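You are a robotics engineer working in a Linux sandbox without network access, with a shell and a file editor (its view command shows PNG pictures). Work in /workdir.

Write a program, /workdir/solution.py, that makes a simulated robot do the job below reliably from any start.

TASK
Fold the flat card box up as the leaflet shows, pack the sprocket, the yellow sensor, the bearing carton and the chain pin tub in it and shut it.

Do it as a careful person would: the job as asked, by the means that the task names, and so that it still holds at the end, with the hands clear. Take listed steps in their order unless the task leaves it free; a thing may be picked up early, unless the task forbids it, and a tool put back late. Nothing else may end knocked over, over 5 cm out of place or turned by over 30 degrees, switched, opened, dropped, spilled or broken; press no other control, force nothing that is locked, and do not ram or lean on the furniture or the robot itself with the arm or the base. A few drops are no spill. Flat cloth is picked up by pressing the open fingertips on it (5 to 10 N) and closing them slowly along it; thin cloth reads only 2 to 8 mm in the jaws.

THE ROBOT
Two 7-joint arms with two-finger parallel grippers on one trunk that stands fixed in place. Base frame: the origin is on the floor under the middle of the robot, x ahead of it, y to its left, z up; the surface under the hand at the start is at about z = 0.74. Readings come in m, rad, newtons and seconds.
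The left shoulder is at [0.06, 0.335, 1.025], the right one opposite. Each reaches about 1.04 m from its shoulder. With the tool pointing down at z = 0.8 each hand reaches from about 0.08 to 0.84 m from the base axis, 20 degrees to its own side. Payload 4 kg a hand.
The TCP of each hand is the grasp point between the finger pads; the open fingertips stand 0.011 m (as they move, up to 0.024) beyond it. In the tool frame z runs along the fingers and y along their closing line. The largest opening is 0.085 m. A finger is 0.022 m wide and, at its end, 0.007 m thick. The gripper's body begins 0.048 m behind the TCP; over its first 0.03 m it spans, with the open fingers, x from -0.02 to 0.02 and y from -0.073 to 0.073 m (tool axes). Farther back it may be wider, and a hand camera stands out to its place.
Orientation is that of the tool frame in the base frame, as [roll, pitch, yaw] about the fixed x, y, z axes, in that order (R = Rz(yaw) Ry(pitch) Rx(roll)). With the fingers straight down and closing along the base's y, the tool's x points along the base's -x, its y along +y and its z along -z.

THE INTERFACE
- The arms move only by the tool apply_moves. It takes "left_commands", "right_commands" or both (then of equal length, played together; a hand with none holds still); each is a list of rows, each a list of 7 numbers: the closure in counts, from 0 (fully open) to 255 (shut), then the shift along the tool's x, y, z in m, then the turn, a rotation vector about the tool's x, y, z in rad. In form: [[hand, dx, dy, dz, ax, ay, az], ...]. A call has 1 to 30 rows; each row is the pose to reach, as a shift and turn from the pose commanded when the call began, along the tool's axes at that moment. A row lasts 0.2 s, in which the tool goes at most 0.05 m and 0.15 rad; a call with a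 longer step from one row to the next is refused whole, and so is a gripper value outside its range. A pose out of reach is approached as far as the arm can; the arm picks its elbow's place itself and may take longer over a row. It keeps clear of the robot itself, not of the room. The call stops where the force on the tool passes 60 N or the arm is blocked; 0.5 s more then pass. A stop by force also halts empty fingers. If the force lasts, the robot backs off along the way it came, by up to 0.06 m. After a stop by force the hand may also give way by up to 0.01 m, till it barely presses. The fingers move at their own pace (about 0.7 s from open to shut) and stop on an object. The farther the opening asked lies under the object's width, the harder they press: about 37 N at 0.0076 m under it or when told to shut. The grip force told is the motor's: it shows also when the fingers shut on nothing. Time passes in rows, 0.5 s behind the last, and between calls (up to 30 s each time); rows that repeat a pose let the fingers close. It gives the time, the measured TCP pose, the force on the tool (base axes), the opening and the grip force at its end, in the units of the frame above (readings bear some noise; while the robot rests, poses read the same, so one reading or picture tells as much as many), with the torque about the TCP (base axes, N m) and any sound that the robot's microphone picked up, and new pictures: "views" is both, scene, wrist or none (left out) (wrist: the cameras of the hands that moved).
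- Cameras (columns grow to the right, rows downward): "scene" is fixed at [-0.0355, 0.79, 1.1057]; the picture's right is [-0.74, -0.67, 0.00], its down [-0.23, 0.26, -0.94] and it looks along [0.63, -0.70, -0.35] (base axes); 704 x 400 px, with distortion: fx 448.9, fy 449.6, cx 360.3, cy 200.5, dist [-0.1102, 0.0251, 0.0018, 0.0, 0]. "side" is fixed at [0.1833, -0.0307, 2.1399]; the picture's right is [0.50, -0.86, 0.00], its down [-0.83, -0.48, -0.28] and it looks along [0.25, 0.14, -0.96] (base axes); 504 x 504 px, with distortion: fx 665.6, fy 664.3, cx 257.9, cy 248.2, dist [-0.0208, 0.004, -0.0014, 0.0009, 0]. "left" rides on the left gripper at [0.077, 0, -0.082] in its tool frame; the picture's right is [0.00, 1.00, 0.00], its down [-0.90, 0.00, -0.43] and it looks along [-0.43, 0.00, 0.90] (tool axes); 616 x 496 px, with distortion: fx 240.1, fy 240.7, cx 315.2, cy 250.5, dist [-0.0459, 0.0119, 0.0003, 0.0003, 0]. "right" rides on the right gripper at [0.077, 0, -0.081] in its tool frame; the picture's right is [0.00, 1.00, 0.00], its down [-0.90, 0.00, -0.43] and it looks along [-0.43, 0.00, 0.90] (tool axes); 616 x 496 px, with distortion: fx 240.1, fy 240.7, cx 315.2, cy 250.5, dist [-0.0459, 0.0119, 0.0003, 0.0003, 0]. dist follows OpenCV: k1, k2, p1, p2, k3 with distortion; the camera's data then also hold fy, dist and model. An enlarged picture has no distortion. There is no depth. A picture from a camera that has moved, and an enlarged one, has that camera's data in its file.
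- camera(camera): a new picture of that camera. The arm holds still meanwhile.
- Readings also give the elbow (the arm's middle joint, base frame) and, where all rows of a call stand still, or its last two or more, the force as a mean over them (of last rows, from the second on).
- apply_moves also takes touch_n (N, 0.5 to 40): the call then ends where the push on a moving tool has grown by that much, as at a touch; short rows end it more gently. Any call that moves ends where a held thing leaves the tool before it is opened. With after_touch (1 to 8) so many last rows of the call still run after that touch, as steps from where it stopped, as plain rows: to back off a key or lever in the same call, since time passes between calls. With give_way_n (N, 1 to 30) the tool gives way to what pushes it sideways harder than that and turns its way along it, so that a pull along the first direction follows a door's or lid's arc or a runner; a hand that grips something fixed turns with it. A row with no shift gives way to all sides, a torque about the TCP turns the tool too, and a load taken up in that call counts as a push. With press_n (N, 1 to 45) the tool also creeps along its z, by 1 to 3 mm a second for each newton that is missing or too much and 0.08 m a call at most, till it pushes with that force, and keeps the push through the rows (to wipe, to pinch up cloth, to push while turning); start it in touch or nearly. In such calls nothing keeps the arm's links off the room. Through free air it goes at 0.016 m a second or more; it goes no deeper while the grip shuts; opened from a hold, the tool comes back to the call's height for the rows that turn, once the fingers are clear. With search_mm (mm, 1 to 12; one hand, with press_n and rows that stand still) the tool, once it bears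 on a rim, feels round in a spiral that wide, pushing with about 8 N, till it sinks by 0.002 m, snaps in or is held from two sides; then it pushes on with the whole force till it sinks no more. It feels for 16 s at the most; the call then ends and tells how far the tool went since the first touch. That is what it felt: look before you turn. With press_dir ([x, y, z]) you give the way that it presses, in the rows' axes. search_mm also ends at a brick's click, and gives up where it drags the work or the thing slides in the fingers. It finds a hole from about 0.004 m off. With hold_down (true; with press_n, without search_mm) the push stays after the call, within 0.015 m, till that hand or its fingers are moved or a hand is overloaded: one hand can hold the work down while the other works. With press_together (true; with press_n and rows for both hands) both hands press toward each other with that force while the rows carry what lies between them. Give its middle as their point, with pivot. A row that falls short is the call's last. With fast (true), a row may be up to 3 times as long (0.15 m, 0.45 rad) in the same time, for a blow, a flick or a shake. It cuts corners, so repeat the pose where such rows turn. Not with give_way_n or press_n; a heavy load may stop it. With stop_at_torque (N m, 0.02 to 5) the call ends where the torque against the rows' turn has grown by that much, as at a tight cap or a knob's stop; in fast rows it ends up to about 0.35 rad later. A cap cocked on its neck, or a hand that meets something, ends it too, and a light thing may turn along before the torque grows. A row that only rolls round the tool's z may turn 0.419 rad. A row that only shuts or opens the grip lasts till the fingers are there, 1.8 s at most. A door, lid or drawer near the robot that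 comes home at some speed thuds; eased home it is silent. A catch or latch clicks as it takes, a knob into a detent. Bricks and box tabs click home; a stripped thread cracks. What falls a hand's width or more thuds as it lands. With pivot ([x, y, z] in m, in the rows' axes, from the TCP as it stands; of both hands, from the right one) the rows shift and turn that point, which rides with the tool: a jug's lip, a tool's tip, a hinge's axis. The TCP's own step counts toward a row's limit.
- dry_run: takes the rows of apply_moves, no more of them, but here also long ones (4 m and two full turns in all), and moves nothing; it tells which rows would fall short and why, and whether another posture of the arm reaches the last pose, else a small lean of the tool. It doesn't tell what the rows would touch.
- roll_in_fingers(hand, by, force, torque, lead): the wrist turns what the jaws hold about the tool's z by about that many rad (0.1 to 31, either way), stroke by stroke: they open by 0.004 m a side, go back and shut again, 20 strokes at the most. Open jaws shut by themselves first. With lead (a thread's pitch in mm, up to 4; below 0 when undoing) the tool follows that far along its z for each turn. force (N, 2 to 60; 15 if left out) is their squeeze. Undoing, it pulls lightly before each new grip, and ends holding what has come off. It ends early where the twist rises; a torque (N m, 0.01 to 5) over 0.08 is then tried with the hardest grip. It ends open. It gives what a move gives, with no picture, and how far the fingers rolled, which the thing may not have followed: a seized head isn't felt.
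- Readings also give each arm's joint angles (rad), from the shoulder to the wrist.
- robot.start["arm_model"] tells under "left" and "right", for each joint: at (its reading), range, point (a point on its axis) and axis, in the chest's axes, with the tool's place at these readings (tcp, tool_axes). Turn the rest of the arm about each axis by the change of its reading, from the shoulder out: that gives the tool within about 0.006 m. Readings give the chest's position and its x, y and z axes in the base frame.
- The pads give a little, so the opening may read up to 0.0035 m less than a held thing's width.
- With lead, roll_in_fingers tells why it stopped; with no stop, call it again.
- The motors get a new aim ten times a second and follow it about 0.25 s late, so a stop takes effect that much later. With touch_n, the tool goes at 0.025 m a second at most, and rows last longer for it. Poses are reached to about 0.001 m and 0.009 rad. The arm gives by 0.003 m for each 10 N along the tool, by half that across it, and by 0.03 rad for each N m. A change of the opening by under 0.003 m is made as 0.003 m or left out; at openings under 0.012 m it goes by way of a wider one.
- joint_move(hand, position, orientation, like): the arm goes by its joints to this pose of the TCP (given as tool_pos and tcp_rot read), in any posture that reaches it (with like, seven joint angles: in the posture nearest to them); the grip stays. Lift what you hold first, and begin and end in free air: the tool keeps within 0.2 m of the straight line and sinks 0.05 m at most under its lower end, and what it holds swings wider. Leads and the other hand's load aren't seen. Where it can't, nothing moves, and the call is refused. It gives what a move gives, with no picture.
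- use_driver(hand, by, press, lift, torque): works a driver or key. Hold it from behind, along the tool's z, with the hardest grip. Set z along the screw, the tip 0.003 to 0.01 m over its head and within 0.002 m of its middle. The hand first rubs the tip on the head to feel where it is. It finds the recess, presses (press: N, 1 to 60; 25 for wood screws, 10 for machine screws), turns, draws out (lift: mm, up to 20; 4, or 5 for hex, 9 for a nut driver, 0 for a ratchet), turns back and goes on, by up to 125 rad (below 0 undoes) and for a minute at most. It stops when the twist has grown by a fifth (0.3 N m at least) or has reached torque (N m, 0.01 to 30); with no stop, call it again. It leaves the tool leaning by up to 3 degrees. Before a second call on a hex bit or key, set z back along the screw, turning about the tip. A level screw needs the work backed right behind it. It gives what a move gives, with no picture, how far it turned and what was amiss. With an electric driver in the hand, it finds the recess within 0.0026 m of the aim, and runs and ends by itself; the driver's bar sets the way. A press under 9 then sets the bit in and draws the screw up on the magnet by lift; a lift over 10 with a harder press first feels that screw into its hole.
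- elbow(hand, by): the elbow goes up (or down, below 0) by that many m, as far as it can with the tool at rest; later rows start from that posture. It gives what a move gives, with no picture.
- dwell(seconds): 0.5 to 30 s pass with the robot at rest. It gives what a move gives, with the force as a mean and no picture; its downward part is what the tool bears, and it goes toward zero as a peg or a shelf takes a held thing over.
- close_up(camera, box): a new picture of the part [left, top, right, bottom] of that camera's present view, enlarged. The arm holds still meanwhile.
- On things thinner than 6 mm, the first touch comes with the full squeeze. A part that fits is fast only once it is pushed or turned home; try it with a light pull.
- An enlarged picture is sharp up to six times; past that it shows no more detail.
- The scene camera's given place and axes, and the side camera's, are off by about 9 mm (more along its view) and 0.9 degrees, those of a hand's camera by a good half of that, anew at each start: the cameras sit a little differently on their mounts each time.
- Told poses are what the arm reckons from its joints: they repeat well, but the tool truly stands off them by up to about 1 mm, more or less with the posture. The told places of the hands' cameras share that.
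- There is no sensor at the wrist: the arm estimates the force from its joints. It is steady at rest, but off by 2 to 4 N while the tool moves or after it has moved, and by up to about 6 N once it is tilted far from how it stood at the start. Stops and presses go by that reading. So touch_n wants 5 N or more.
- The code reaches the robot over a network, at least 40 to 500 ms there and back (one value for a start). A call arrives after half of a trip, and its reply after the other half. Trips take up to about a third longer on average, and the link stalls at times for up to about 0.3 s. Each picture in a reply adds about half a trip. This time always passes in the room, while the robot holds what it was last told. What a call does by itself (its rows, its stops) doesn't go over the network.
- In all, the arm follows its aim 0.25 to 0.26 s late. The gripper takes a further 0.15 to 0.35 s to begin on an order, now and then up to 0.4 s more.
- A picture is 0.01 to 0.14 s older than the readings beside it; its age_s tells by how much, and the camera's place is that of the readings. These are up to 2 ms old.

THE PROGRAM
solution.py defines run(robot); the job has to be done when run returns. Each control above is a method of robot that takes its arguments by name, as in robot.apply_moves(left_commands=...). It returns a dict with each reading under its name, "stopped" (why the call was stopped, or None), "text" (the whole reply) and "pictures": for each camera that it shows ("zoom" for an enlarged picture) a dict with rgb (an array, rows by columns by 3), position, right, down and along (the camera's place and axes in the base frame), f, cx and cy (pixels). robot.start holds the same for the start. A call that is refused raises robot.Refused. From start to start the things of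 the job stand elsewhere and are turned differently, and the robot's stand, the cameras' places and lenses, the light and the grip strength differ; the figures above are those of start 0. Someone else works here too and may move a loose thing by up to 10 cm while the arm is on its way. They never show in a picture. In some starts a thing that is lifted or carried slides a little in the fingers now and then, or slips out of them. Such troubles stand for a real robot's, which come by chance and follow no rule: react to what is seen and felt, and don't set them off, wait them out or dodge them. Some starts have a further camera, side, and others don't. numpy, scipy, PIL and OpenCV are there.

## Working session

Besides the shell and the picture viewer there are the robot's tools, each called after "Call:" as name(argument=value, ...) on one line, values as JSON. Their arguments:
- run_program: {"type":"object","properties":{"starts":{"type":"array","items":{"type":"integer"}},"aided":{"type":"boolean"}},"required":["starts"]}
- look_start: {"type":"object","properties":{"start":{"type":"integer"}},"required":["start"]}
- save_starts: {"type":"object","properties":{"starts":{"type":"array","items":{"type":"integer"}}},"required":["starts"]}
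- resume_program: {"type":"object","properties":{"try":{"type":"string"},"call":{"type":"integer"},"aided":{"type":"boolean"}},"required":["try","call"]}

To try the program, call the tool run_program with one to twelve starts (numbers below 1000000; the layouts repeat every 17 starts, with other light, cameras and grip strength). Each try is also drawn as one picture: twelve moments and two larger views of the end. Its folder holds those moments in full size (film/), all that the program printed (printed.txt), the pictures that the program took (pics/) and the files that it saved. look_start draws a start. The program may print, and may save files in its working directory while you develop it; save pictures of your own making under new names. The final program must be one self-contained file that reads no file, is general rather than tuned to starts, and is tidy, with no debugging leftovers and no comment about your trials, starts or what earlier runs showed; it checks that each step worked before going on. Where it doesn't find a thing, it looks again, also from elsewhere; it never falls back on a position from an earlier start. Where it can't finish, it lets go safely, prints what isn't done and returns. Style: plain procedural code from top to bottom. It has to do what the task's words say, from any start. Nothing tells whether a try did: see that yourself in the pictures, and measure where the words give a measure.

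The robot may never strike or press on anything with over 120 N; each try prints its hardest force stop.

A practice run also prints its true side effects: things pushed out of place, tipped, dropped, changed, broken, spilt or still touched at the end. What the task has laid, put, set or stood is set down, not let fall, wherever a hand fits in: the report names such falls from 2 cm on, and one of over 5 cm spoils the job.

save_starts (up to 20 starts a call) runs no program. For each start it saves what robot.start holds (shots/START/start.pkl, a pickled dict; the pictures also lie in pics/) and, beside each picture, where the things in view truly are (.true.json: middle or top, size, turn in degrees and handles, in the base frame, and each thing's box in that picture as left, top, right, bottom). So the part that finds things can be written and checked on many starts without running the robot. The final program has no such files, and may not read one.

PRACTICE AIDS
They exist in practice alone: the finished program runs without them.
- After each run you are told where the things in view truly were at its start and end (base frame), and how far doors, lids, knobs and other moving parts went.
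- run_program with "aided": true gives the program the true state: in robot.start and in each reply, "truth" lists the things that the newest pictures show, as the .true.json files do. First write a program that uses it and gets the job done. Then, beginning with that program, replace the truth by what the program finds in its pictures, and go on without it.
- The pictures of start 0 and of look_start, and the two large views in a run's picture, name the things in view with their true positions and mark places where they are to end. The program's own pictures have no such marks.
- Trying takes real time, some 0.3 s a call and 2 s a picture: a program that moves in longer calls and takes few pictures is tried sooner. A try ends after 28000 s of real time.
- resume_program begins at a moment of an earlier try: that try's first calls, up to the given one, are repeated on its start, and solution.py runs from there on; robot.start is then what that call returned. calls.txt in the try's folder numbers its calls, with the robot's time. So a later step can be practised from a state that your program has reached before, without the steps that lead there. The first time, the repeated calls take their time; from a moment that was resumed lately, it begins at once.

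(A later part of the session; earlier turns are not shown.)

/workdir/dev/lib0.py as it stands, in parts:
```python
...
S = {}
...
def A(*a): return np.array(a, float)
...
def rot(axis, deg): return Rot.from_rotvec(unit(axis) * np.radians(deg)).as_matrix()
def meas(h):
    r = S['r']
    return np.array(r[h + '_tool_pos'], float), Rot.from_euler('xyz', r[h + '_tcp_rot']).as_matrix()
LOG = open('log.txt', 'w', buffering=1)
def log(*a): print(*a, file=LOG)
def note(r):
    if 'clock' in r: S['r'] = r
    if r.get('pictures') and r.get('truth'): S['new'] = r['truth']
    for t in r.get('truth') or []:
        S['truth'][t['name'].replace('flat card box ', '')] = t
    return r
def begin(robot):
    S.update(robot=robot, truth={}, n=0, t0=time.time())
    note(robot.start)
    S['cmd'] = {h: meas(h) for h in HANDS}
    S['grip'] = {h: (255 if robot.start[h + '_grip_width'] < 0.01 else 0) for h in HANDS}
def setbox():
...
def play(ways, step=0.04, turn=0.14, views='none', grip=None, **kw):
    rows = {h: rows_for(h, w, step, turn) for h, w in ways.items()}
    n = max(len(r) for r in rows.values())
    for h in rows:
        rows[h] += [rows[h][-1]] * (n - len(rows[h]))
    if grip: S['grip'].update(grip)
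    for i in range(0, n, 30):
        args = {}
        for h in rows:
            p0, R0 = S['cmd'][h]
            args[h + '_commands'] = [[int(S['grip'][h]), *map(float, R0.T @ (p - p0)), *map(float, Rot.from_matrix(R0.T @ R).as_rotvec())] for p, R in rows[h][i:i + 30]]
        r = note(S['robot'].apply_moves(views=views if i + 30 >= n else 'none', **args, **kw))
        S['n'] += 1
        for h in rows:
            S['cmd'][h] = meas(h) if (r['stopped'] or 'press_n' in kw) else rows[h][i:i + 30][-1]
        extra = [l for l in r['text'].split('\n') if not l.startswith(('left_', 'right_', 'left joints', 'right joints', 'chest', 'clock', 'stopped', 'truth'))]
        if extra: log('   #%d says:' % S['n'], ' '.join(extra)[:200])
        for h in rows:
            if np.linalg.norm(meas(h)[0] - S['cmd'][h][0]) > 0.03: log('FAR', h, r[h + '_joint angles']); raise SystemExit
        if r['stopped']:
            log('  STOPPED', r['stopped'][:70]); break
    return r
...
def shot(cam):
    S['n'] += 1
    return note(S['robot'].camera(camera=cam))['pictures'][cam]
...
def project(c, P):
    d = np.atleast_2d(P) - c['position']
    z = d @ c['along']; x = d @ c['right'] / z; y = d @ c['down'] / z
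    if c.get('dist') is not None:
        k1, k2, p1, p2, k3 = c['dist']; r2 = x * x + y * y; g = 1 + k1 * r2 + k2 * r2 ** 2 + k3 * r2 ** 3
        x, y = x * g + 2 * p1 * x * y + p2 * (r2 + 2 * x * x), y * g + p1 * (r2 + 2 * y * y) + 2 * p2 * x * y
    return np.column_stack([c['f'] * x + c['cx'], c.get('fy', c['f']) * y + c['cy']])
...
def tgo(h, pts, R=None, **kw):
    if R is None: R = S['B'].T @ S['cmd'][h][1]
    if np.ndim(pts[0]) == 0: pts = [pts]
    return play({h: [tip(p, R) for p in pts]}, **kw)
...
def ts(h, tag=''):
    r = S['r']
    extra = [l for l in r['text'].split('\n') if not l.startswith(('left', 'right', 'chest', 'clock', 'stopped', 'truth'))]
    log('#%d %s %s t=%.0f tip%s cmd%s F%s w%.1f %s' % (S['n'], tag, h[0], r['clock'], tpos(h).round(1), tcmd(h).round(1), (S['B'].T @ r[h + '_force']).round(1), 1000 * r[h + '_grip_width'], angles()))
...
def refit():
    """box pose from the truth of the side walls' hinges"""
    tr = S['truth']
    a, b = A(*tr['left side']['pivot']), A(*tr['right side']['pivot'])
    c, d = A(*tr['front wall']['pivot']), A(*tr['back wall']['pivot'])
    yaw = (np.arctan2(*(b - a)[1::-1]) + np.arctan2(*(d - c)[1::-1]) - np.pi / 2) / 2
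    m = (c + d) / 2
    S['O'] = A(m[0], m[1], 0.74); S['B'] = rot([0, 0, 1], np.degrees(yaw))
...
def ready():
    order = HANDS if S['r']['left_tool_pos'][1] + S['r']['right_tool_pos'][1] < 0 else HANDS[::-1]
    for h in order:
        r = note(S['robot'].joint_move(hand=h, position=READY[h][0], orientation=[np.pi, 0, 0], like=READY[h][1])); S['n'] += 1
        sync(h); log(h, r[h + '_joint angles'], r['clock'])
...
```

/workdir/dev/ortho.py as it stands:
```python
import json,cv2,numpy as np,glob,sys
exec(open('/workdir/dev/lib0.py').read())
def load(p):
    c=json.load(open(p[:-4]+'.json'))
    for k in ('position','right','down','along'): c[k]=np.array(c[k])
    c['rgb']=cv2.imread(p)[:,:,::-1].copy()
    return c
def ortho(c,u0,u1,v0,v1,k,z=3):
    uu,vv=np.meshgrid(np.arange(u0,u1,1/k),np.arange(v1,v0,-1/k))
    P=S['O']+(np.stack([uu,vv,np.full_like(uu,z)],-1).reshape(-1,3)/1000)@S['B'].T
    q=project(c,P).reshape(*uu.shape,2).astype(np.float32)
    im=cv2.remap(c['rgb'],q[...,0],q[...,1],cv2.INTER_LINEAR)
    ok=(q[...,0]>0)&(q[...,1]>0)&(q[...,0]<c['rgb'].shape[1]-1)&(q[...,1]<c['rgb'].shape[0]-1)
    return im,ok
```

Call:
resume_program(try="013_start4", call=12, aided=true)

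```text
start 4: the program ran to its end; ended at 108 s after 23 calls; force stops 0; side effects: spares box is still touched; picture: runs/015_start4/film.png
truly, at the start (base frame, m): flat card box middle [0.468, 0.154, 0.741], turned -9.0 degrees; sprocket middle [0.304, -0.171, 0.752], turned 46.0 degrees; flat card box inside top [0.468, 0.156, 0.743], turned -9.0 degrees; yellow sensor middle [0.442, -0.372, 0.75], turned -66.0 degrees; bearing carton middle [0.439, -0.1, 0.75], turned -109.0 degrees; chain pin tub middle [0.403, -0.204, 0.753], turned 39.0 degrees; flat card box right side middle [0.583, 0.137, 0.741], turned to 0.0 degrees (shut 90.0, open 0.0); flat card box right front ear middle [0.565, 0.021, 0.741], turned to -0.0 degrees (shut 90.0, open 0.0); flat card box front wall middle [0.451, 0.04, 0.741], turned to -0.0 degrees (shut 90.0, open 0.0); leaflet middle [0.767, 0.11, 0.873], turned -92.0 degrees; flat card box wall top middle [0.447, 0.013, 0.741], turned to -0.0 degrees (shut 90.0, open 0.0); flat card box right back ear middle [0.599, 0.251, 0.741], turned to 0.0 degrees (shut 90.0, open 0.0); flat card box back wall middle [0.485, 0.269, 0.741], turned to -0.0 degrees (shut 90.0, open 0.0); flat card box inner wall middle [0.443, -0.014, 0.741], turned to 0.0 degrees (shut 90.0, open 0.0); flat card box left side middle [0.354, 0.172, 0.741], turned to 0.0 degrees (shut 90.0, open 0.0); flat card box left front ear middle [0.336, 0.055, 0.741], turned to -0.0 degrees (shut 90.0, open 0.0)
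truly, at the end (base frame, m): flat card box middle [0.477, 0.159, 0.741], turned -9.0 degrees; sprocket middle [0.304, -0.171, 0.752], turned 46.0 degrees; flat card box inside top [0.477, 0.161, 0.743], turned -9.0 degrees; yellow sensor middle [0.442, -0.372, 0.75], turned -66.0 degrees; bearing carton middle [0.439, -0.1, 0.75], turned -109.0 degrees; chain pin tub middle [0.403, -0.204, 0.753], turned 39.0 degrees; flat card box right side middle [0.591, 0.142, 0.742], turned to 0.2 degrees (shut 90.0, open 0.0); flat card box left back ear middle [0.414, 0.256, 0.774], turned to 92.9 degrees (shut 90.0, open 0.0); flat card box left side middle [0.377, 0.174, 0.764], turned to 66.2 degrees (shut 90.0, open 0.0); flat card box right front ear middle [0.574, 0.026, 0.742], turned to 0.0 degrees (shut 90.0, open 0.0); flat card box front wall middle [0.46, 0.044, 0.742], turned to 0.1 degrees (shut 90.0, open 0.0); flat card box right back ear middle [0.608, 0.256, 0.742], turned to 0.1 degrees (shut 90.0, open 0.0); flat card box wall top middle [0.456, 0.017, 0.742], turned to -0.0 degrees (shut 90.0, open 0.0); flat card box back wall middle [0.494, 0.273, 0.741], turned to 0.1 degrees (shut 90.0, open 0.0); flat card box inner wall middle [0.452, -0.009, 0.742], turned to -0.0 degrees (shut 90.0, open 0.0); flat card box left front ear middle [0.36, 0.058, 0.764], turned to -0.0 degrees (shut 90.0, open 0.0)
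truly, parts that move: flat card box right side turns from 90 (shut) to 0 (open) degrees: 0 at the start, 0 to 0.2 on the way, 0.2 at the end; flat card box right front ear turns from 90 (shut) to 0 (open) degrees: -0 at the start, -0 to -0 on the way, 0 at the end; flat card box front wall turns from 90 (shut) to 0 (open) degrees: -0 at the start, -0 to 0.1 on the way, 0.1 at the end; flat card box wall top turns from 90 (shut) to 0 (open) degrees: -0 at the start, -0 to -0 on the way, -0 at the end; flat card box right back ear turns from 90 (shut) to 0 (open) degrees: 0 at the start, 0 to 0.1 on the way, 0.1 at the end; flat card box back wall turns from 90 (shut) to 0 (open) degrees: -0 at the start, -0 to 0.1 on the way, 0.1 at the end; flat card box inner wall turns from 90 (shut) to 0 (open) degrees: 0 at the start, 0 to 0 on the way, -0 at the end; flat card box left side turns from 90 (shut) to 0 (open) degrees: 0 at the start, 0 to 122.8 on the way, 66.2 at the end
```

```bash
cd /workdir && ./lg
```

```text
runs/015_start4 13:25:43
#4 in l t=48 tip[-87.3 9.8 29 ] cmd[-84.5 10 29 ] F[-3.1 0.3 2 ] w0.0 LS=120.5 |[1 -0 1] y-9.0 t0
#5 out l t=50 tip[-150.6 10 29.8] cmd[-150 10 30] F[0.8 1.1 0.3] w0.0 LS=60.7 |[1 -0 1] y-9.0 t0
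#6 in again l t=52 tip[-86.5 9.9 29.4] cmd[-84.5 10 29 ] F[-4.3 0.2 2 ] w0.0 LS=121.5 |[1 -0 1] y-9.0 t0
#7 out l t=54 tip[-150.5 10 29.8] cmd[-150 10 30] F[0.2 0.5 1.1] w0.0 LS=64.2 |[1 -0 1] y-9.0 t0
#8 in again l t=56 tip[-85.6 9.8 29.2] cmd[-84.5 10 29 ] F[-3.3 0 3.3] w0.0 LS=122.8 |[1 -0 1] y-9.0 t0
#9 out l t=58 tip[-150.3 9.3 30.3] cmd[-150 10 30] F[1.9 1.6 1.1] w0.0 LS=66.7 |[1 -0 1] y-9.0 t0
#10 in again l t=60 tip[-85.7 9.9 29.3] cmd[-84.5 10 29 ] F[-2.6 0.6 3.2] w0.0 LS=122.7 |[1 -0 1] y-9.0 t0
#11 dwelt l t=91 tip[-85.5 10.3 29.3] cmd[-84.5 10 29 ] F[-2.3 1.1 3.1] w0.0 
#12 out l t=93 tip[-150.9 9.2 30.1] cmd[-150 10 30] F[1 -0.8 0.8] w0.0 LS=72.6 |[0 1 1] y-9.0 t0
#15 ear l t=99 tip[-128.1 121.7 2.2] cmd[-127.5 122 2 ] F[-1.3 0.2 1.2] w84.7 LBE=38.0 LS=91.0 |[0 1 1] y-9.0 t0
#16 ear l t=100 tip[-117.4 98.1 2.1] cmd[-117.5 98 2 ] F[0.5 2.1 1 ] w85.1 LBE=99.6 LS=81.8 |[0 1 1] y-9.0 t0
#17 ear l t=102 tip[-114.7 69.6 1.8] cmd[-114.5 70 2 ] F[1.6 0.6 1.6] w85.1 LBE=145.2 LS=72.0 |[0 1 1] y-9.0 t0
#19 ear l t=104 tip[-100.1 61.9 10.3] cmd[-100 62 10.2] F[0.5 1.1 1.4] w50.4 LBE=154.0 LS=69.4 |[0 1 1] y-9.0 t0
#20 pinched l t=106 tip[-88.5 62.2 14.1] cmd[-91 62 14] F[3.4 0.9 1 ] w8.4 LBE=172.0 LS=89.2 |[0 1 1] y-9.0 t0
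#22 free l t=108 tip[-93.6 62.4 89.7] cmd[-94 62 90] F[0.6 0.3 0.3] w40.0 LBE=93.2 LS=66.2 |[0 1 1] y-9.0 t0
019_scene 020_scene 023_scene 024_scene 025_scene 026_scene 027_scene 028_scene 029_scene 032_scene 035_scene 036_scene 037_scene 038_zoom 039_scene 040_scene 041_zoom 042_scene 043_zoom 
```

View /workdir/runs/015_start4/pics/043_zoom.png

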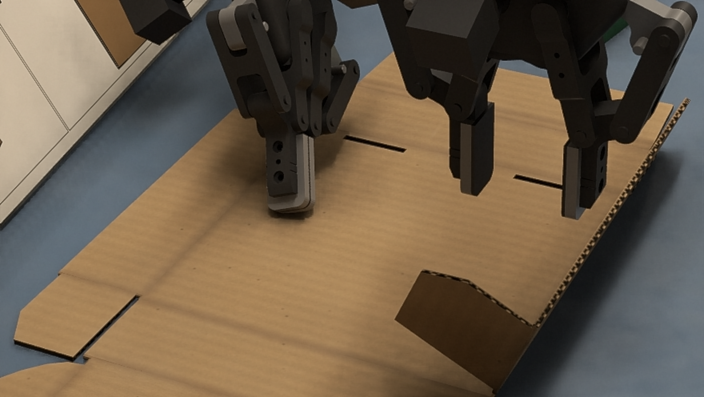

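```bash
cd /workdir && cat > dev/e5.py <<'EOF'
def run(robot):
    begin(robot); shot('scene'); refit()
    S['grip'] = {'left':255,'right':255}
    over = lambda a: [[-91.5 - 11 - 1.5 - 34 * np.cos(np.radians(b)), 10, 34 * np.sin(np.radians(b)) + (b - 90) / 30] for b in np.linspace(90, a, 4)]
    back = over(125)[::-1] + [[-135, 10, 30]]
    for k in range(8):
        tgo('left', over(125) + back, step=0.02, views='scene'); ts('left', 'cycle')
    for n in (1, 2, 4):
        tgo('left', over(125), step=0.012, views='scene'); ts('left', 'in again')
        for i in range(n):
            note(robot.dwell(seconds=30)); S['n'] += 1
        ts('left', 'dwelt')
        tgo('left', back, step=0.02, views='scene'); ts('left', 'out')
        log('real', time.time() - S['t0'])
    for dt in (2, 10, 30):
        note(robot.dwell(seconds=dt)); S['n'] += 1; shot('scene'); ts('left', 'free')
EOF
./mk lib0 e5; cat runs/015_start4/calls.txt
```

```text
ok
1 8.6 s joint_move
2 15.5 s joint_move
3 18.8 s apply_moves
4 22.1 s apply_moves
5 23.6 s apply_moves
6 26.2 s apply_moves
7 28.0 s apply_moves
8 32.5 s apply_moves
9 33.5 s apply_moves
10 36.9 s apply_moves
11 37.8 s apply_moves
12 38.7 s apply_moves
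13 38.9 s camera
14 40.4 s apply_moves
15 43.4 s apply_moves
16 47.5 s apply_moves
17 49.6 s apply_moves
18 51.7 s apply_moves
19 53.9 s apply_moves
20 56.1 s apply_moves
21 58.2 s apply_moves
22 60.4 s apply_moves
23 91.1 s dwell
24 93.1 s apply_moves
25 96.3 s apply_moves
26 97.5 s apply_moves
27 99.2 s apply_moves
28 100.5 s apply_moves
29 101.8 s apply_moves
30 102.1 s close_up
31 103.8 s apply_moves
32 105.5 s apply_moves
33 105.8 s close_up
34 108.1 s apply_moves
35 108.3 s close_up
```

Call:
resume_program(try="015_start4", call=24, aided=true)

```text
start 4: the program ran to its end; ended at 388 s after 28 calls; force stops 0; side effects: spares box is still touched; picture: runs/016_start4/film.png
truly, at the start (base frame, m): flat card box middle [0.468, 0.154, 0.741], turned -9.0 degrees; sprocket middle [0.304, -0.171, 0.752], turned 46.0 degrees; flat card box inside top [0.468, 0.156, 0.743], turned -9.0 degrees; yellow sensor middle [0.442, -0.372, 0.75], turned -66.0 degrees; bearing carton middle [0.439, -0.1, 0.75], turned -109.0 degrees; chain pin tub middle [0.403, -0.204, 0.753], turned 39.0 degrees; flat card box right side middle [0.583, 0.137, 0.741], turned to 0.0 degrees (shut 90.0, open 0.0); flat card box right front ear middle [0.565, 0.021, 0.741], turned to -0.0 degrees (shut 90.0, open 0.0); flat card box front wall middle [0.451, 0.04, 0.741], turned to -0.0 degrees (shut 90.0, open 0.0); leaflet middle [0.767, 0.11, 0.873], turned -92.0 degrees; flat card box wall top middle [0.447, 0.013, 0.741], turned to -0.0 degrees (shut 90.0, open 0.0); flat card box right back ear middle [0.599, 0.251, 0.741], turned to 0.0 degrees (shut 90.0, open 0.0); flat card box back wall middle [0.485, 0.269, 0.741], turned to -0.0 degrees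 (shut 90.0, open 0.0); flat card box inner wall middle [0.443, -0.014, 0.741], turned to 0.0 degrees (shut 90.0, open 0.0); flat card box left side middle [0.354, 0.172, 0.741], turned to 0.0 degrees (shut 90.0, open 0.0); flat card box left front ear middle [0.336, 0.055, 0.741], turned to -0.0 degrees (shut 90.0, open 0.0)
truly, at the end (base frame, m): flat card box middle [0.478, 0.16, 0.741], turned -9.0 degrees; sprocket middle [0.304, -0.171, 0.752], turned 46.0 degrees; flat card box inside top [0.478, 0.162, 0.743], turned -9.0 degrees; yellow sensor middle [0.442, -0.372, 0.75], turned -66.0 degrees; bearing carton middle [0.439, -0.1, 0.75], turned -109.0 degrees; chain pin tub middle [0.403, -0.204, 0.753], turned 39.0 degrees; flat card box left side middle [0.381, 0.175, 0.765], turned to 73.6 degrees (shut 90.0, open 0.0); flat card box right side middle [0.592, 0.143, 0.742], turned to 0.3 degrees (shut 90.0, open 0.0); flat card box right front ear middle [0.574, 0.027, 0.742], turned to 0.1 degrees (shut 90.0, open 0.0); flat card box left back ear middle [0.398, 0.289, 0.764], turned to 0.1 degrees (shut 90.0, open 0.0); flat card box front wall middle [0.46, 0.046, 0.742], turned to 0.1 degrees (shut 90.0, open 0.0); flat card box left front ear middle [0.363, 0.059, 0.765], turned to 0.0 degrees (shut 90.0, open 0.0); flat card box right back ear middle [0.609, 0.257, 0.742], turned to 0.3 degrees (shut 90.0, open 0.0); flat card box wall top middle [0.456, 0.019, 0.742], turned to -0.0 degrees (shut 90.0, open 0.0); flat card box back wall middle [0.495, 0.275, 0.741], turned to 0.1 degrees (shut 90.0, open 0.0); flat card box inner wall middle [0.452, -0.008, 0.742], turned to -0.0 degrees (shut 90.0, open 0.0)
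truly, parts that move: flat card box right side turns from 90 (shut) to 0 (open) degrees: 0 at the start, 0 to 0.3 on the way, 0.3 at the end; flat card box right front ear turns from 90 (shut) to 0 (open) degrees: -0 at the start, -0 to 0.1 on the way, 0.1 at the end; flat card box front wall turns from 90 (shut) to 0 (open) degrees: -0 at the start, -0 to 0.1 on the way, 0.1 at the end; flat card box wall top turns from 90 (shut) to 0 (open) degrees: -0 at the start, -0 to -0 on the way, -0 at the end; flat card box right back ear turns from 90 (shut) to 0 (open) degrees: 0 at the start, 0 to 0.3 on the way, 0.3 at the end; flat card box back wall turns from 90 (shut) to 0 (open) degrees: -0 at the start, -0 to 0.1 on the way, 0.1 at the end; flat card box inner wall turns from 90 (shut) to 0 (open) degrees: 0 at the start, 0 to 0 on the way, -0 at the end; flat card box left side turns from 90 (shut) to 0 (open) degrees: 0 at the start, 0 to 124.4 on the way, 73.6 at the end
```

```bash
cd /workdir && ./lg
```

```text
runs/016_start4 13:31:19
#2 cycle l t=96 tip[-134.4 10.9 30.3] cmd[-135 10 30] F[1.5 0.8 1.6] w0.0 LS=72.7 |[-0 0 1] y-9.0 t0
#3 cycle l t=99 tip[-134.3 10.8 29.4] cmd[-135 10 30] F[1.1 0.4 0.9] w0.0 LS=72.8 |[-0 0 1] y-9.0 t0
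#4 cycle l t=102 tip[-134.1 10.1 30.2] cmd[-135 10 30] F[1.2 1.1 0.9] w0.0 LS=72.8 |[-0 0 1] y-9.0 t0
#5 cycle l t=106 tip[-134.2 10.2 29.8] cmd[-135 10 30] F[0.7 0.8 0.9] w0.0 LS=72.8 |[-0 0 1] y-9.0 t0
#6 cycle l t=108 tip[-134.4 10.6 30.1] cmd[-135 10 30] F[0.5 0.4 1.2] w0.0 LS=72.8 |[-0 0 1] y-9.0 t0
#7 cycle l t=111 tip[-134.7 10.5 29.7] cmd[-135 10 30] F[1.5 0.7 1.3] w0.0 LS=72.9 |[-0 0 1] y-9.0 t0
#8 cycle l t=114 tip[-134.3 10.3 30.1] cmd[-135 10 30] F[-0.1 0.5 1.2] w0.0 LS=72.9 |[-0 0 1] y-9.0 t0
#9 cycle l t=117 tip[-134.6 10.5 30.4] cmd[-135 10 30] F[0.6 0.6 0.6] w0.0 LS=72.9 |[-0 0 1] y-9.0 t0
#10 in again l t=119 tip[-85.5 10.6 28.6] cmd[-84.5 10 29 ] F[-2.8 -0.3 3.2] w0.0 LS=124.3 |[-0 0 1] y-9.0 t0
#11 dwelt l t=150 tip[-85.3 10.9 28.6] cmd[-84.5 10 29 ] F[-2.5 0.5 3 ] w0.0 
#12 out l t=152 tip[-134.1 10.1 30 ] cmd[-135 10 30] F[1.3 0.4 1.1] w0.0 LS=73.6 |[-0 0 1] y-9.0 t0
real 58.07403039932251
#13 in again l t=154 tip[-85 10.3 28.6] cmd[-84.5 10 29 ] F[-3.4 -2.2 2.3] w0.0 LS=124.3 |[-0 0 1] y-9.0 t0
#15 dwelt l t=215 tip[-84.7 10.9 28.6] cmd[-84.5 10 29 ] F[-2.8 -1.8 2.3] w0.0 
#16 out l t=217 tip[-134 10.1 29.9] cmd[-135 10 30] F[1.3 0.6 1.5] w0.0 LS=73.7 |[1 2 1] y-9.0 t0
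real 108.97328400611877
#17 in again l t=219 tip[-85.7 10.9 29.1] cmd[-84.5 10 29 ] F[-1.6 -0.7 3.5] w0.0 LS=123.2 |[1 2 1] y-9.0 t0
#21 dwelt l t=342 tip[-85.4 11.4 29.1] cmd[-84.5 10 29 ] F[-0.9 -0.1 2.9] w0.0 
#22 out l t=344 tip[-134.7 10.4 29.6] cmd[-135 10 30] F[1.1 -0 0.7] w0.0 LS=73.7 |[1 2 1] y-9.0 t0
real 204.0613398551941
#24 free l t=346 tip[-134.3 10.7 29.9] cmd[-135 10 30] F[1.3 0.1 0.5] w0.0 LS=73.7 |[1 2 1] y-9.0 t0
#26 free l t=357 tip[-134.3 10.6 29.9] cmd[-135 10 30] F[1.4 0 0.6] w0.0 LS=73.7 |[1 2 1] y-9.0 t0
#28 free l t=388 tip[-134.3 10.6 29.9] cmd[-135 10 30] F[1.3 -0.1 0.5] w0.0 LS=73.6 |[1 2 1] y-9.0 t0
036_scene 037_scene 038_scene 039_scene 040_scene 041_scene 042_scene 043_scene 044_scene 045_scene 046_scene 049_scene 050_scene 055_scene 056_scene 065_scene 067_scene 069_scene 072_scene 
```

```bash
cd /workdir && cat > dev/lay.py <<'EOF'
import json,glob,numpy as np,cv2,pickle
def truth(s):
    seen={}
    for f in sorted(glob.glob(f'/workdir/shots/{s}/pics/*.true.json')):
        d=json.load(open(f))
        for t in (d if isinstance(d,list) else d.get('things',d)): seen.setdefault(t['name'],t)
    return seen
if __name__=='__main__':
    exec(open('/workdir/dev/ortho.py').read().replace("LOG = open('log.txt', 'w', buffering=1)",""))
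    tiles=[]
    for s in range(17):
        T=truth(s); b=T['flat card box']; O=np.array(b['centre'][:2]); a=np.radians(b['yaw']); B=np.array([[np.cos(a),-np.sin(a)],[np.sin(a),np.cos(a)]])
        out=f"{s:2d} box {O} yaw {b['yaw']:4.0f} |"
        for n in ('sprocket','yellow sensor','bearing carton','chain pin tub','leaflet'):
            if n in T: out+=' %s %s'%(n[:3],((np.array(T[n]['centre'][:2])-O)@B*1000).round().astype(int))
        if 'leaflet' in T: out+=' lyaw %d at %s'%(T['leaflet']['yaw']+90, T['leaflet']['centre'][:2])
        print(out, [n for n in T if not n.startswith('flat card') and n not in ('sprocket','yellow sensor','bearing carton','chain pin tub','leaflet')])
        S['O']=A(0,0,0.74); S['B']=rot([0,0,1],0)
        acc=None
        for cam in ('scene','left','right','side'):
            p=f'/workdir/shots/{s}/pics/000_{cam}.png'
            if not glob.glob(p): continue
            c=load(p); im,ok=ortho(c,100,1000,-550,800,0.26,0)
            if acc is None: acc=np.zeros_like(im)
            if cam in('scene','side'): acc[ok]=im[ok]
        acc=np.ascontiguousarray(np.rot90(acc)); cv2.putText(acc,str(s),(5,20),0,0.7,(255,255,0),2); tiles.append(acc)
    tiles.append(np.zeros_like(tiles[0]));tiles.append(np.zeros_like(tiles[0]));tiles.append(np.zeros_like(tiles[0]))
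    cv2.imwrite('/workdir/tmp/lay.png',np.vstack([np.hstack(tiles[i:i+4]) for i in range(0,20,4)])[:,:,::-1])
EOF
python3 dev/lay.py
```

```text
 0 box [0.524 0.112] yaw   34 | spr [ 122 -274] yel [ -91 -248] bea [-259 -219] cha [-167 -318] []
 1 box [0.525 0.14 ] yaw  -27 | spr [ 146 -240] yel [  61 -305] bea [ 292 -217] cha [ 350 -288] []
 2 box [0.527 0.2  ] yaw    4 | spr [-129 -503] yel [-122 -365] bea [   8 -299] cha [ -29 -434] []
 3 box [0.399 0.15 ] yaw  -23 | spr [ 318 -114] yel [  66 -380] bea [ 110 -212] cha [ 146 -293] lea [322 186] lyaw -7 at [0.768, 0.195] []
 4 box [0.468 0.154] yaw   -9 | spr [-111 -347] yel [  57 -524] bea [  11 -255] cha [  -8 -364] lea [302   3] lyaw -2 at [0.767, 0.11] []
 5 box [0.459 0.078] yaw   40 | spr [-213  -64] yel [-331 -287] bea [ -73 -256] cha [-292 -147] []
 6 box [0.491 0.168] yaw   41 | spr [-346 -317] yel [ -97 -290] bea [-184 -213] cha [-378 -220] []
 7 box [0.564 0.136] yaw   26 | spr [-121 -193] yel [-289 -251] bea [-140 -407] cha [-189 -269] []
 8 box [0.418 0.023] yaw  -11 | spr [ 123 -228] yel [   6 -327] bea [ 196 -153] cha [ 235 -293] []
 9 box [0.483 0.163] yaw   24 | spr [ -94 -297] yel [ -14 -248] bea [-178 -393] cha [ -22 -471] []
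10 box [0.475 0.281] yaw   -2 | spr [-105 -421] yel [ 170 -371] bea [   8 -407] cha [  25 -268] []
11 box [0.431 0.281] yaw   33 | spr [-223 -296] yel [ -94 -298] bea [-266 -128] cha [-427 -356] lea [ 279 -126] lyaw -2 at [0.734, 0.327] []
12 box [0.586 0.368] yaw  -31 | spr [  21 -274] yel [ 227 -550] bea [ 118 -320] cha [ 238 -368] []
13 box [0.461 0.235] yaw   -4 | spr [ -34 -407] yel [ 209 -265] bea [ 196 -466] cha [ 187 -351] []
14 box [0.411 0.201] yaw    4 | spr [-120 -244] yel [ -75 -371] bea [  57 -415] cha [ -15 -285] lea [321 -21] lyaw 1 at [0.733, 0.202] []
15 box [0.351 0.165] yaw    3 | spr [-100 -277] yel [  84 -288] bea [   2 -364] cha [ 161 -300] lea [395 142] lyaw 17 at [0.738, 0.327] []
16 box [0.459 0.134] yaw   -8 | spr [  16 -271] yel [ -79 -495] bea [  16 -424] cha [  61 -342] lea [311  79] lyaw -10 at [0.778, 0.169] []
```

View /workdir/tmp/lay.png

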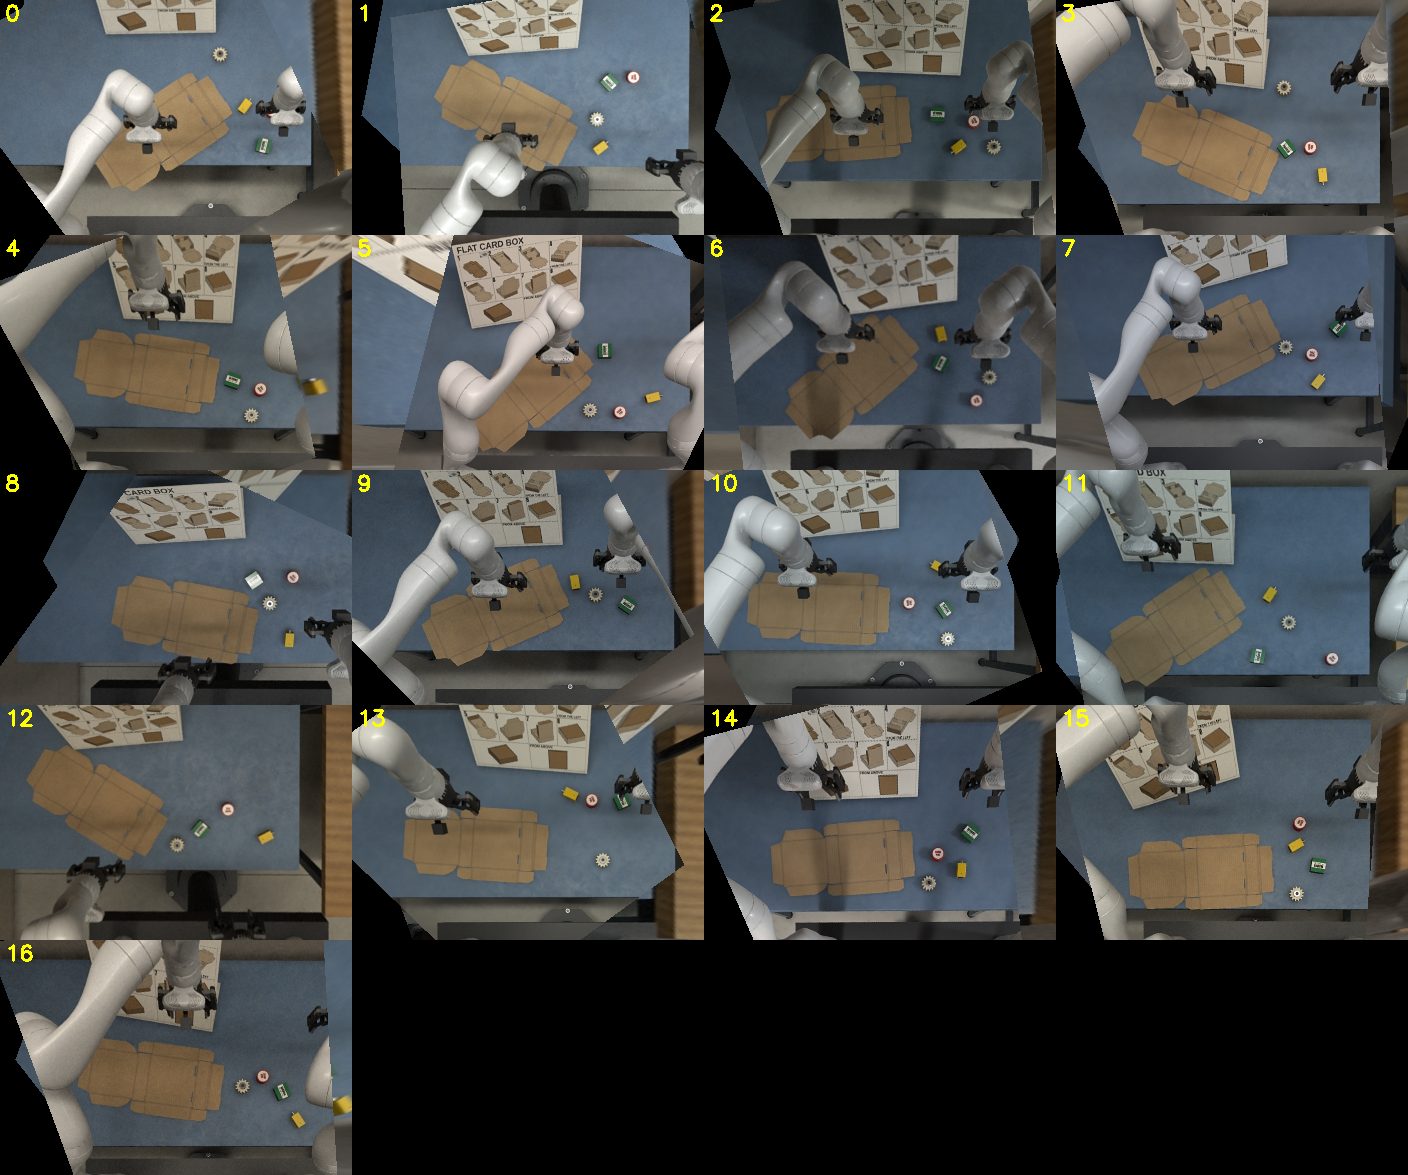

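```bash
cd /workdir && cat > dev/lib1.py <<'EOF'
import time
import numpy as np
import cv2
from scipy.spatial.transform import Rotation as Rot
np.set_printoptions(precision=4, suppress=True, linewidth=200)
S = {}
HANDS = ('left', 'right')
UP = np.array([0, 0, 1.0])
def A(*a): return np.array(a, float)
def unit(v): return np.asarray(v, float) / np.linalg.norm(v)
def rot(axis, deg): return Rot.from_rotvec(unit(axis) * np.radians(deg)).as_matrix()
def sin(d): return np.sin(np.radians(d))
def cos(d): return np.cos(np.radians(d))
def meas(h):
    r = S['r']
    return np.array(r[h + '_tool_pos'], float), Rot.from_euler('xyz', r[h + '_tcp_rot']).as_matrix()
LOG = open('log.txt', 'w', buffering=1)
def log(*a): print(*a, file=LOG)
def note(r):
    S['n'] += 1
    if 'clock' in r: S['r'] = r
    if r.get('pictures') and r.get('truth'): S['new'] = S.get('new', []) + r['truth']
    for t in r.get('truth') or []:
        S['truth'][t['name'].replace('flat card box ', '')] = t
    return r
def begin(robot, n=0):
    S.update(robot=robot, truth={}, n=n - 1, t0=time.time())
    note(robot.start)
    if 'r' not in S: note(robot.dwell(seconds=0.5))
    S['cmd'] = {h: meas(h) for h in HANDS}
    S['w'] = {h: (0 if S['r'][h + '_grip_width'] < 0.004 else min(85, 1000 * S['r'][h + '_grip_width'])) for h in HANDS}
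def W(p): return S['O'] + S['B'] @ (np.asarray(p, float) / 1000)
def L(p): return S['B'].T @ (np.asarray(p) - S['O']) * 1000
def frame(z, x):
    z = unit(z); x = np.asarray(x, float); x = unit(x - z * (x @ z))
    return np.column_stack([x, np.cross(z, x), z])
def az(phi, tilt=0, toward=0):
    return rot([-sin(toward), cos(toward), 0], tilt) @ frame([0, 0, -1], [cos(phi), sin(phi), 0])
def split(h, p, R):
    axis = np.cross([0, 0, -1], R[:, 2]); n = np.linalg.norm(axis)
    lean = axis / n * np.arctan2(n, -R[2, 2]) if n > 1e-9 else np.zeros(3)
    x = Rot.from_rotvec(-lean).apply(R[:, 0])
    w = p - 0.3 * R[:, 2]
    c = np.arctan2(w[1] - (0.335 if h == 'left' else -0.335), w[0] - 0.06)
    return lean, c + (np.arctan2(x[1], x[0]) - c + np.pi) % (2 * np.pi) - np.pi
def join(lean, phi):
    return Rot.from_rotvec(lean).as_matrix() @ frame([0, 0, -1], [np.cos(phi), np.sin(phi), 0])
def reach(w): return 24.0 - 0.935 * (56.94 - np.sqrt(57.15 ** 2 - (w / 2 - 4.9) ** 2))
def counts(w): return int(round(np.clip(255 * (1 - w / 85.0), 0, 255)))
def tip(p, R, w=0, pad=None):
    """pose with the middle between the fingertips (or the tip of the pad that faces 'pad') at p, box mm"""
    Rw = S['B'] @ R
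    s = 0 if pad is None else np.sign(R[:, 1] @ np.asarray(pad, float))
    return W(p) + (s * w / 2 * Rw[:, 1] - reach(w) * Rw[:, 2]) / 1000, Rw, w
def rows_for(h, way, step, turn):
    p, R = S['cmd'][h]
    rows = []
    for q, Q, w in way:
        (l0, f0), (l1, f1) = split(h, p, R), split(h, q, Q)
        ang = np.hypot(np.linalg.norm(l1 - l0), f1 - f0) * 1.03
        n = max(1, int(np.ceil(max(np.linalg.norm(q - p) / step, ang / turn) - 1e-6)))
        for t in np.arange(1, n + 1) / n:
            Rt = join(l0 + (l1 - l0) * t, f0 + (f1 - f0) * t)
            rows.append(((p + 0.024 * R[:, 2]) * (1 - t) + (q + 0.024 * Q[:, 2]) * t - 0.024 * Rt[:, 2], Rt, w))
        p, R = q, Q
    return rows
def move(h, way, step=0.04, turn=0.14, views='none', **kw):
    rows = rows_for(h, way, step, turn)
    for i in range(0, len(rows), 30):
        p0, R0 = S['cmd'][h]
        part = rows[i:i + 30]
        cmds = [[counts(w), *map(float, R0.T @ (p - p0)), *map(float, Rot.from_matrix(R0.T @ R).as_rotvec())] for p, R, w in part]
        r = note(S['robot'].apply_moves(views=views if i + 30 >= len(rows) else 'none', **{h + '_commands': cmds}, **kw))
        S['cmd'][h] = meas(h) if (r['stopped'] or 'press_n' in kw) else part[-1][:2]
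        S['w'][h] = part[-1][2]
        extra = [l for l in r['text'].split('\n') if not l.startswith(('left_', 'right_', 'left joints', 'right joints', 'chest', 'clock', 'stopped', 'truth'))]
        if extra: log('   #%d says:' % S['n'], ' '.join(extra)[:200])
        if np.linalg.norm(meas(h)[0] - S['cmd'][h][0]) > 0.03: log('FAR', h, r[h + '_joint angles']); raise SystemExit
        if r['stopped']:
            log('  #%d STOPPED' % S['n'], r['stopped'][:100])
            if 'touch_n' not in kw: peek('scene'); raise SystemExit
            break
    return r
def here(h, d=(0, 0, 0), w=None):
    p, R = S['cmd'][h]
    return p + S['B'] @ np.asarray(d, float) / 1000, R, S['w'][h] if w is None else w
def sync(h): S['cmd'][h] = meas(h)
def wait(t): return note(S['robot'].dwell(seconds=t))
def shot(cam): return note(S['robot'].camera(camera=cam))['pictures'][cam]
def zoom(cam, box): return note(S['robot'].close_up(camera=cam, box=[int(b) for b in box]))['pictures']['zoom']
def project(c, P):
    d = np.atleast_2d(P) - c['position']
    z = d @ c['along']; x = d @ c['right'] / z; y = d @ c['down'] / z
    if c.get('dist') is not None:
        k1, k2, p1, p2, k3 = c['dist']; r2 = x * x + y * y; g = 1 + k1 * r2 + k2 * r2 ** 2 + k3 * r2 ** 3
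        x, y = x * g + 2 * p1 * x * y + p2 * (r2 + 2 * x * x), y * g + p1 * (r2 + 2 * y * y) + 2 * p2 * x * y
    return np.column_stack([c['f'] * x + c['cx'], c.get('fy', c['f']) * y + c['cy']])
def peek(cam='scene', p=(0, 0, 30), half=0.17):
    c = S.setdefault('cams', {}).get(cam)
    if c is None: c = shot(cam)
    S['cams'][cam] = c
    u = project(c, W(p))[0]; s = half * c['f'] / np.linalg.norm(W(p) - c['position'])
    hh, ww = c['rgb'].shape[:2]
    sy = s * hh / ww
    return zoom(cam, [max(0, u[0] - s), max(0, u[1] - sy), min(ww, u[0] + s), min(hh, u[1] + sy)])
def angles():
    tr = {t['name'].replace('flat card box ', ''): t for t in S.pop('new', [])}
    b = tr.get('flat card box')
    s = ' '.join('%s=%.1f' % (''.join(w[0] for w in n.split()).upper() if ' ' in n else n, t['now']) for n, t in sorted(tr.items()) if 'now' in t and abs(t['now']) > 0.9 and abs(t['now'] - S.setdefault('last', {}).get(n, 0)) > 0.5)
    for n, t in tr.items():
        if 'now' in t and abs(t['now'] - S.setdefault('last', {}).get(n, 0)) > 0.5: S['last'][n] = t['now']
    if b: s += ' |%s y%d t%s' % (L(b['centre']).round(0), b['yaw'], b['tilt'])
    return s
def tpos(h):
    p, R = meas(h); return L(p + reach(S['w'][h]) / 1000 * R[:, 2])
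def ts(h, tag=''):
    r = S['r']
    log('#%d %s %s t=%.0f tip%s err%s F%s w%.1f %s' % (S['n'], tag, h[0], r['clock'], tpos(h).round(0), (L(meas(h)[0]) - L(S['cmd'][h][0])).round(0) + 0, (S['B'].T @ r[h + '_force']).round(0) + 0, 1000 * r[h + '_grip_width'], angles()))
def tooldir(h, d): return [float(x) for x in S['cmd'][h][1].T @ S['B'] @ np.asarray(d, float)]
def refit():
    shot('scene')
    tr = S['truth']
    P = {'left side': (-91.5, 0), 'right side': (91.5, 0), 'front wall': (0, -91.5), 'back wall': (0, 91.5), 'flat card box': (0, 0), 'inside': (0, 2)}
    fresh = {t['name'].replace('flat card box ', '') for t in S['new'][-20:]}
    a, b = [], []
    for n, p in P.items():
        if n in fresh:
            t = tr[n]; a.append(p); b.append((t.get('pivot') or t.get('centre') or t.get('top'))[:2])
    a, b = np.array(a) / 1000, np.array(b)
    yaw = np.radians(tr['flat card box']['yaw'])
    M = np.array([[np.cos(yaw), -np.sin(yaw)], [np.sin(yaw), np.cos(yaw)]])
    m = (b - a @ M.T).mean(0)
    S['O'] = A(m[0], m[1], 0.74); S['B'] = rot(UP, np.degrees(yaw))
READY = {'left': ([0.42, 0.25, 1.0], [0.18, 0.2, -0.04, 1.79, 0.01, 1.15, -0.22]), 'right': ([0.42, -0.2, 1.0], [0.3, 0.23, -0.06, 1.75, 0.01, 1.16, -0.36])}
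def ready():
    order = HANDS if S['r']['left_tool_pos'][1] + S['r']['right_tool_pos'][1] < 0 else HANDS[::-1]
    for h in order:
        r = note(S['robot'].joint_move(hand=h, position=READY[h][0], orientation=[np.pi, 0, 0], like=READY[h][1]))
        sync(h)
def jq(h): log('   q', h, S['r'][h + '_joint angles'], 'elbow', S['r'][h + '_elbow'])
EOF
cat > dev/fold1.py <<'EOF'
SAFE = 90
def rise(h, z=SAFE, w=None):
    dz = z - tpos(h)[2]
    if dz > 1: move(h, [here(h, (0, 0, dz), w)])
    sync(h)
def hold(h, u, v, R, force=40):
    low = 3 + 11 * abs(R[2, 0]) + 6 * abs(R[2, 1])
    rise(h)
    move(h, [tip([u, v, SAFE], R), tip([u, v, low + 3], R)])
    move(h, [here(h)] * 4, press_n=force, press_dir=tooldir(h, -UP), hold_down=True)
    ts(h, 'hold')
def park(h):
    rise(h)
    move(h, [tip([0, 230 if h == 'left' else -230, 130], az(0))])
def lift_edge(h, hinge, out, width, phi, upto=39):
    """the rubber pad takes the edge of a flat flap up along its arc"""
    hinge, out = A(*hinge, 0), A(*out, 0)
    R = az(phi, 3, np.degrees(np.arctan2(out[1], out[0])))
    f = lambda r, z: tip(hinge + out * r + UP * z, R, 85, -out)
    rise(h)
    move(h, [f(width + 7, SAFE), f(width + 7, 5)])
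    move(h, [f(width + 7, -2), f(width + 2, -1), f(width - 4.5, -1)], step=0.004); ts(h, 'edge')
    way = [here(h)] * 6 + [here(h, -out * width * (1 - cos(a)) + UP * width * sin(a)) for a in np.arange(3, upto + 1, 3)]
    move(h, way, press_n=15, press_dir=tooldir(h, -out), views='scene'); ts(h, 'lifted')
def press_over(h, hinge, out, width, phi, angle, seconds):
    """the shut fingers push a flap that stands a little open on over its hinge"""
    hinge, out = A(*hinge, 0), A(*out, 0)
    R = az(phi)
    r = width - 10
    f = lambda x, z: tip(hinge + out * x + UP * z, R)
    move(h, [here(h, out * 25), here(h, out * 25 + UP * 40)], views='scene'); sync(h); ts(h, 'let go')
    refit()
    move(h, [f(width + 22, 45), f(width + 22, 5)])
    way = [f(width + 22, 1.5)] + [f(width * cos(a) + 9, np.clip(width * sin(a) - 11, 1.5, r)) for a in np.arange(15, 90, 10)]
    over = [f(r * cos(a) + 4 * sin(a) + 8.5, r * sin(a) - 4 * cos(a) - 1) for a in np.linspace(90, angle, 6)]
    move(h, way + over, step=0.012, views='scene'); ts(h, 'over')
    wait(seconds); ts(h, 'held')
    move(h, over[::-1] + [f(35, r), f(35, SAFE)], step=0.02, views='scene'); ts(h, 'rest')
def fold_ear(h, s, e, phi, w=23):
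    """s: which side, e: which end"""
    R = az(phi)
    f = lambda u, v, z=12: tip([s * u, e * v, z], R, w, [-s, 0, 0])
    rise(h)
    move(h, [f(118 + w, 135, SAFE), f(118 + w, 135, 30), f(118 + w, 135)])
    move(h, [f(93, 128), f(93, 100), f(93, 60)], step=0.012, views='scene'); ts(h, 'ear')
    move(h, [f(93, 38)] * 8, step=0.012, views='scene'); ts(h, 'ear in')
    move(h, [f(93, 104), f(96, 112, 30), f(96, 112, SAFE)], step=0.02, views='scene'); ts(h, 'ear rest')
def sides():
    hold('right', 60, 0, az(0, 40, -70)); refit()
    lift_edge('left', (-91.5, 10), (-1, 0), 48, 90)
    press_over('left', (-91.5, 10), (-1, 0), 48, 0, 152, 12)
    park('left')
    hold('right', -55, 0, az(0, 40, -90)); refit()
    lift_edge('left', (91.5, 10), (1, 0), 48, 90)
    press_over('left', (91.5, 10), (1, 0), 48, 0, 152, 12)
    peek()
def ears():
    park('left')
    hold('right', 0, -115, az(0, 30, -90), 30); refit()
    for s in (-1, 1): fold_ear('left', s, 1, 90)
    peek()
    park('right'); park('left')
    hold('left', 0, 115, az(0, 30, 90), 30); refit()
    for s in (-1, 1): fold_ear('right', s, -1, 90)
    peek()
EOF
cat > dev/r1.py <<'EOF'
def run(robot):
    begin(robot); refit(); ready()
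    park('left'); park('right')
    sides(); ears()
EOF
./mk lib1 fold1 r1
```

```text
ok
```

Call:
run_program(starts=[4], aided=true)

```text
start 4: the program ran to its end; ended at 152 s after 58 calls; force stops 0; side effects: spares box back is still touched; picture: runs/017_start4/film.png
truly, at the start (base frame, m): flat card box middle [0.468, 0.154, 0.741], turned -9.0 degrees; sprocket middle [0.304, -0.171, 0.752], turned 46.0 degrees; flat card box inside top [0.468, 0.156, 0.743], turned -9.0 degrees; yellow sensor middle [0.442, -0.372, 0.75], turned -66.0 degrees; bearing carton middle [0.439, -0.1, 0.75], turned -109.0 degrees; chain pin tub middle [0.403, -0.204, 0.753], turned 39.0 degrees; flat card box right side middle [0.583, 0.137, 0.741], turned to 0.0 degrees (shut 90.0, open 0.0); flat card box right front ear middle [0.565, 0.021, 0.741], turned to -0.0 degrees (shut 90.0, open 0.0); flat card box front wall middle [0.451, 0.04, 0.741], turned to -0.0 degrees (shut 90.0, open 0.0); leaflet middle [0.767, 0.11, 0.873], turned -92.0 degrees; flat card box wall top middle [0.447, 0.013, 0.741], turned to -0.0 degrees (shut 90.0, open 0.0); flat card box right back ear middle [0.599, 0.251, 0.741], turned to 0.0 degrees (shut 90.0, open 0.0); flat card box back wall middle [0.485, 0.269, 0.741], turned to -0.0 degrees (shut 90.0, open 0.0); flat card box inner wall middle [0.443, -0.014, 0.741], turned to 0.0 degrees (shut 90.0, open 0.0); flat card box left side middle [0.354, 0.172, 0.741], turned to 0.0 degrees (shut 90.0, open 0.0); flat card box left front ear middle [0.336, 0.055, 0.741], turned to -0.0 degrees (shut 90.0, open 0.0)
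truly, at the end (base frame, m): flat card box middle [0.472, 0.151, 0.741], turned -10.0 degrees; sprocket middle [0.304, -0.171, 0.752], turned 46.0 degrees; flat card box inside top [0.472, 0.152, 0.743], turned -10.0 degrees; yellow sensor middle [0.442, -0.372, 0.75], turned -66.0 degrees; bearing carton middle [0.438, -0.104, 0.75], turned -104.0 degrees; chain pin tub middle [0.403, -0.204, 0.753], turned 39.0 degrees; flat card box back wall middle [0.491, 0.265, 0.741], turned to -0.1 degrees (shut 90.0, open 0.0); flat card box left front ear middle [0.388, 0.06, 0.767], turned to 57.9 degrees (shut 90.0, open 0.0); flat card box wall top middle [0.448, 0.01, 0.742], turned to 0.6 degrees (shut 90.0, open 0.0); flat card box front wall middle [0.452, 0.037, 0.742], turned to 0.4 degrees (shut 90.0, open 0.0); flat card box left back ear middle [0.422, 0.258, 0.766], turned to 70.3 degrees (shut 90.0, open 0.0); flat card box inner wall middle [0.443, -0.017, 0.742], turned to 0.0 degrees (shut 90.0, open 0.0); flat card box lid middle [0.51, 0.374, 0.742], turned to 0.4 degrees (shut 90.0, open 0.0); flat card box right back ear middle [0.584, 0.248, 0.765], turned to -0.4 degrees (shut 90.0, open 0.0); flat card box right lid wing middle [0.615, 0.359, 0.742], turned to 0.3 degrees (shut 90.0, open 0.0); flat card box left side middle [0.381, 0.166, 0.766], turned to 87.6 degrees (shut 90.0, open 0.0)
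truly, parts that move: flat card box right side turns from 90 (shut) to 0 (open) degrees: 0 at the start, 0 to 141.9 on the way, 84.4 at the end; flat card box right front ear turns from 90 (shut) to 0 (open) degrees: -0 at the start, -16.4 to -0 on the way, -4.9 at the end; flat card box front wall turns from 90 (shut) to 0 (open) degrees: -0 at the start, -0.1 to 1.2 on the way, 0.4 at the end; flat card box wall top turns from 90 (shut) to 0 (open) degrees: -0 at the start, -0 to 0.7 on the way, 0.6 at the end; flat card box right back ear turns from 90 (shut) to 0 (open) degrees: 0 at the start, -16.3 to 0.1 on the way, -0.4 at the end; flat card box back wall turns from 90 (shut) to 0 (open) degrees: -0 at the start, -1.5 to 0.1 on the way, -0.1 at the end; flat card box inner wall turns from 90 (shut) to 0 (open) degrees: 0 at the start, 0 to 0 on the way, 0 at the end; flat card box left side turns from 90 (shut) to 0 (open) degrees: 0 at the start, 0 to 146.4 on the way, 87.6 at the end
```

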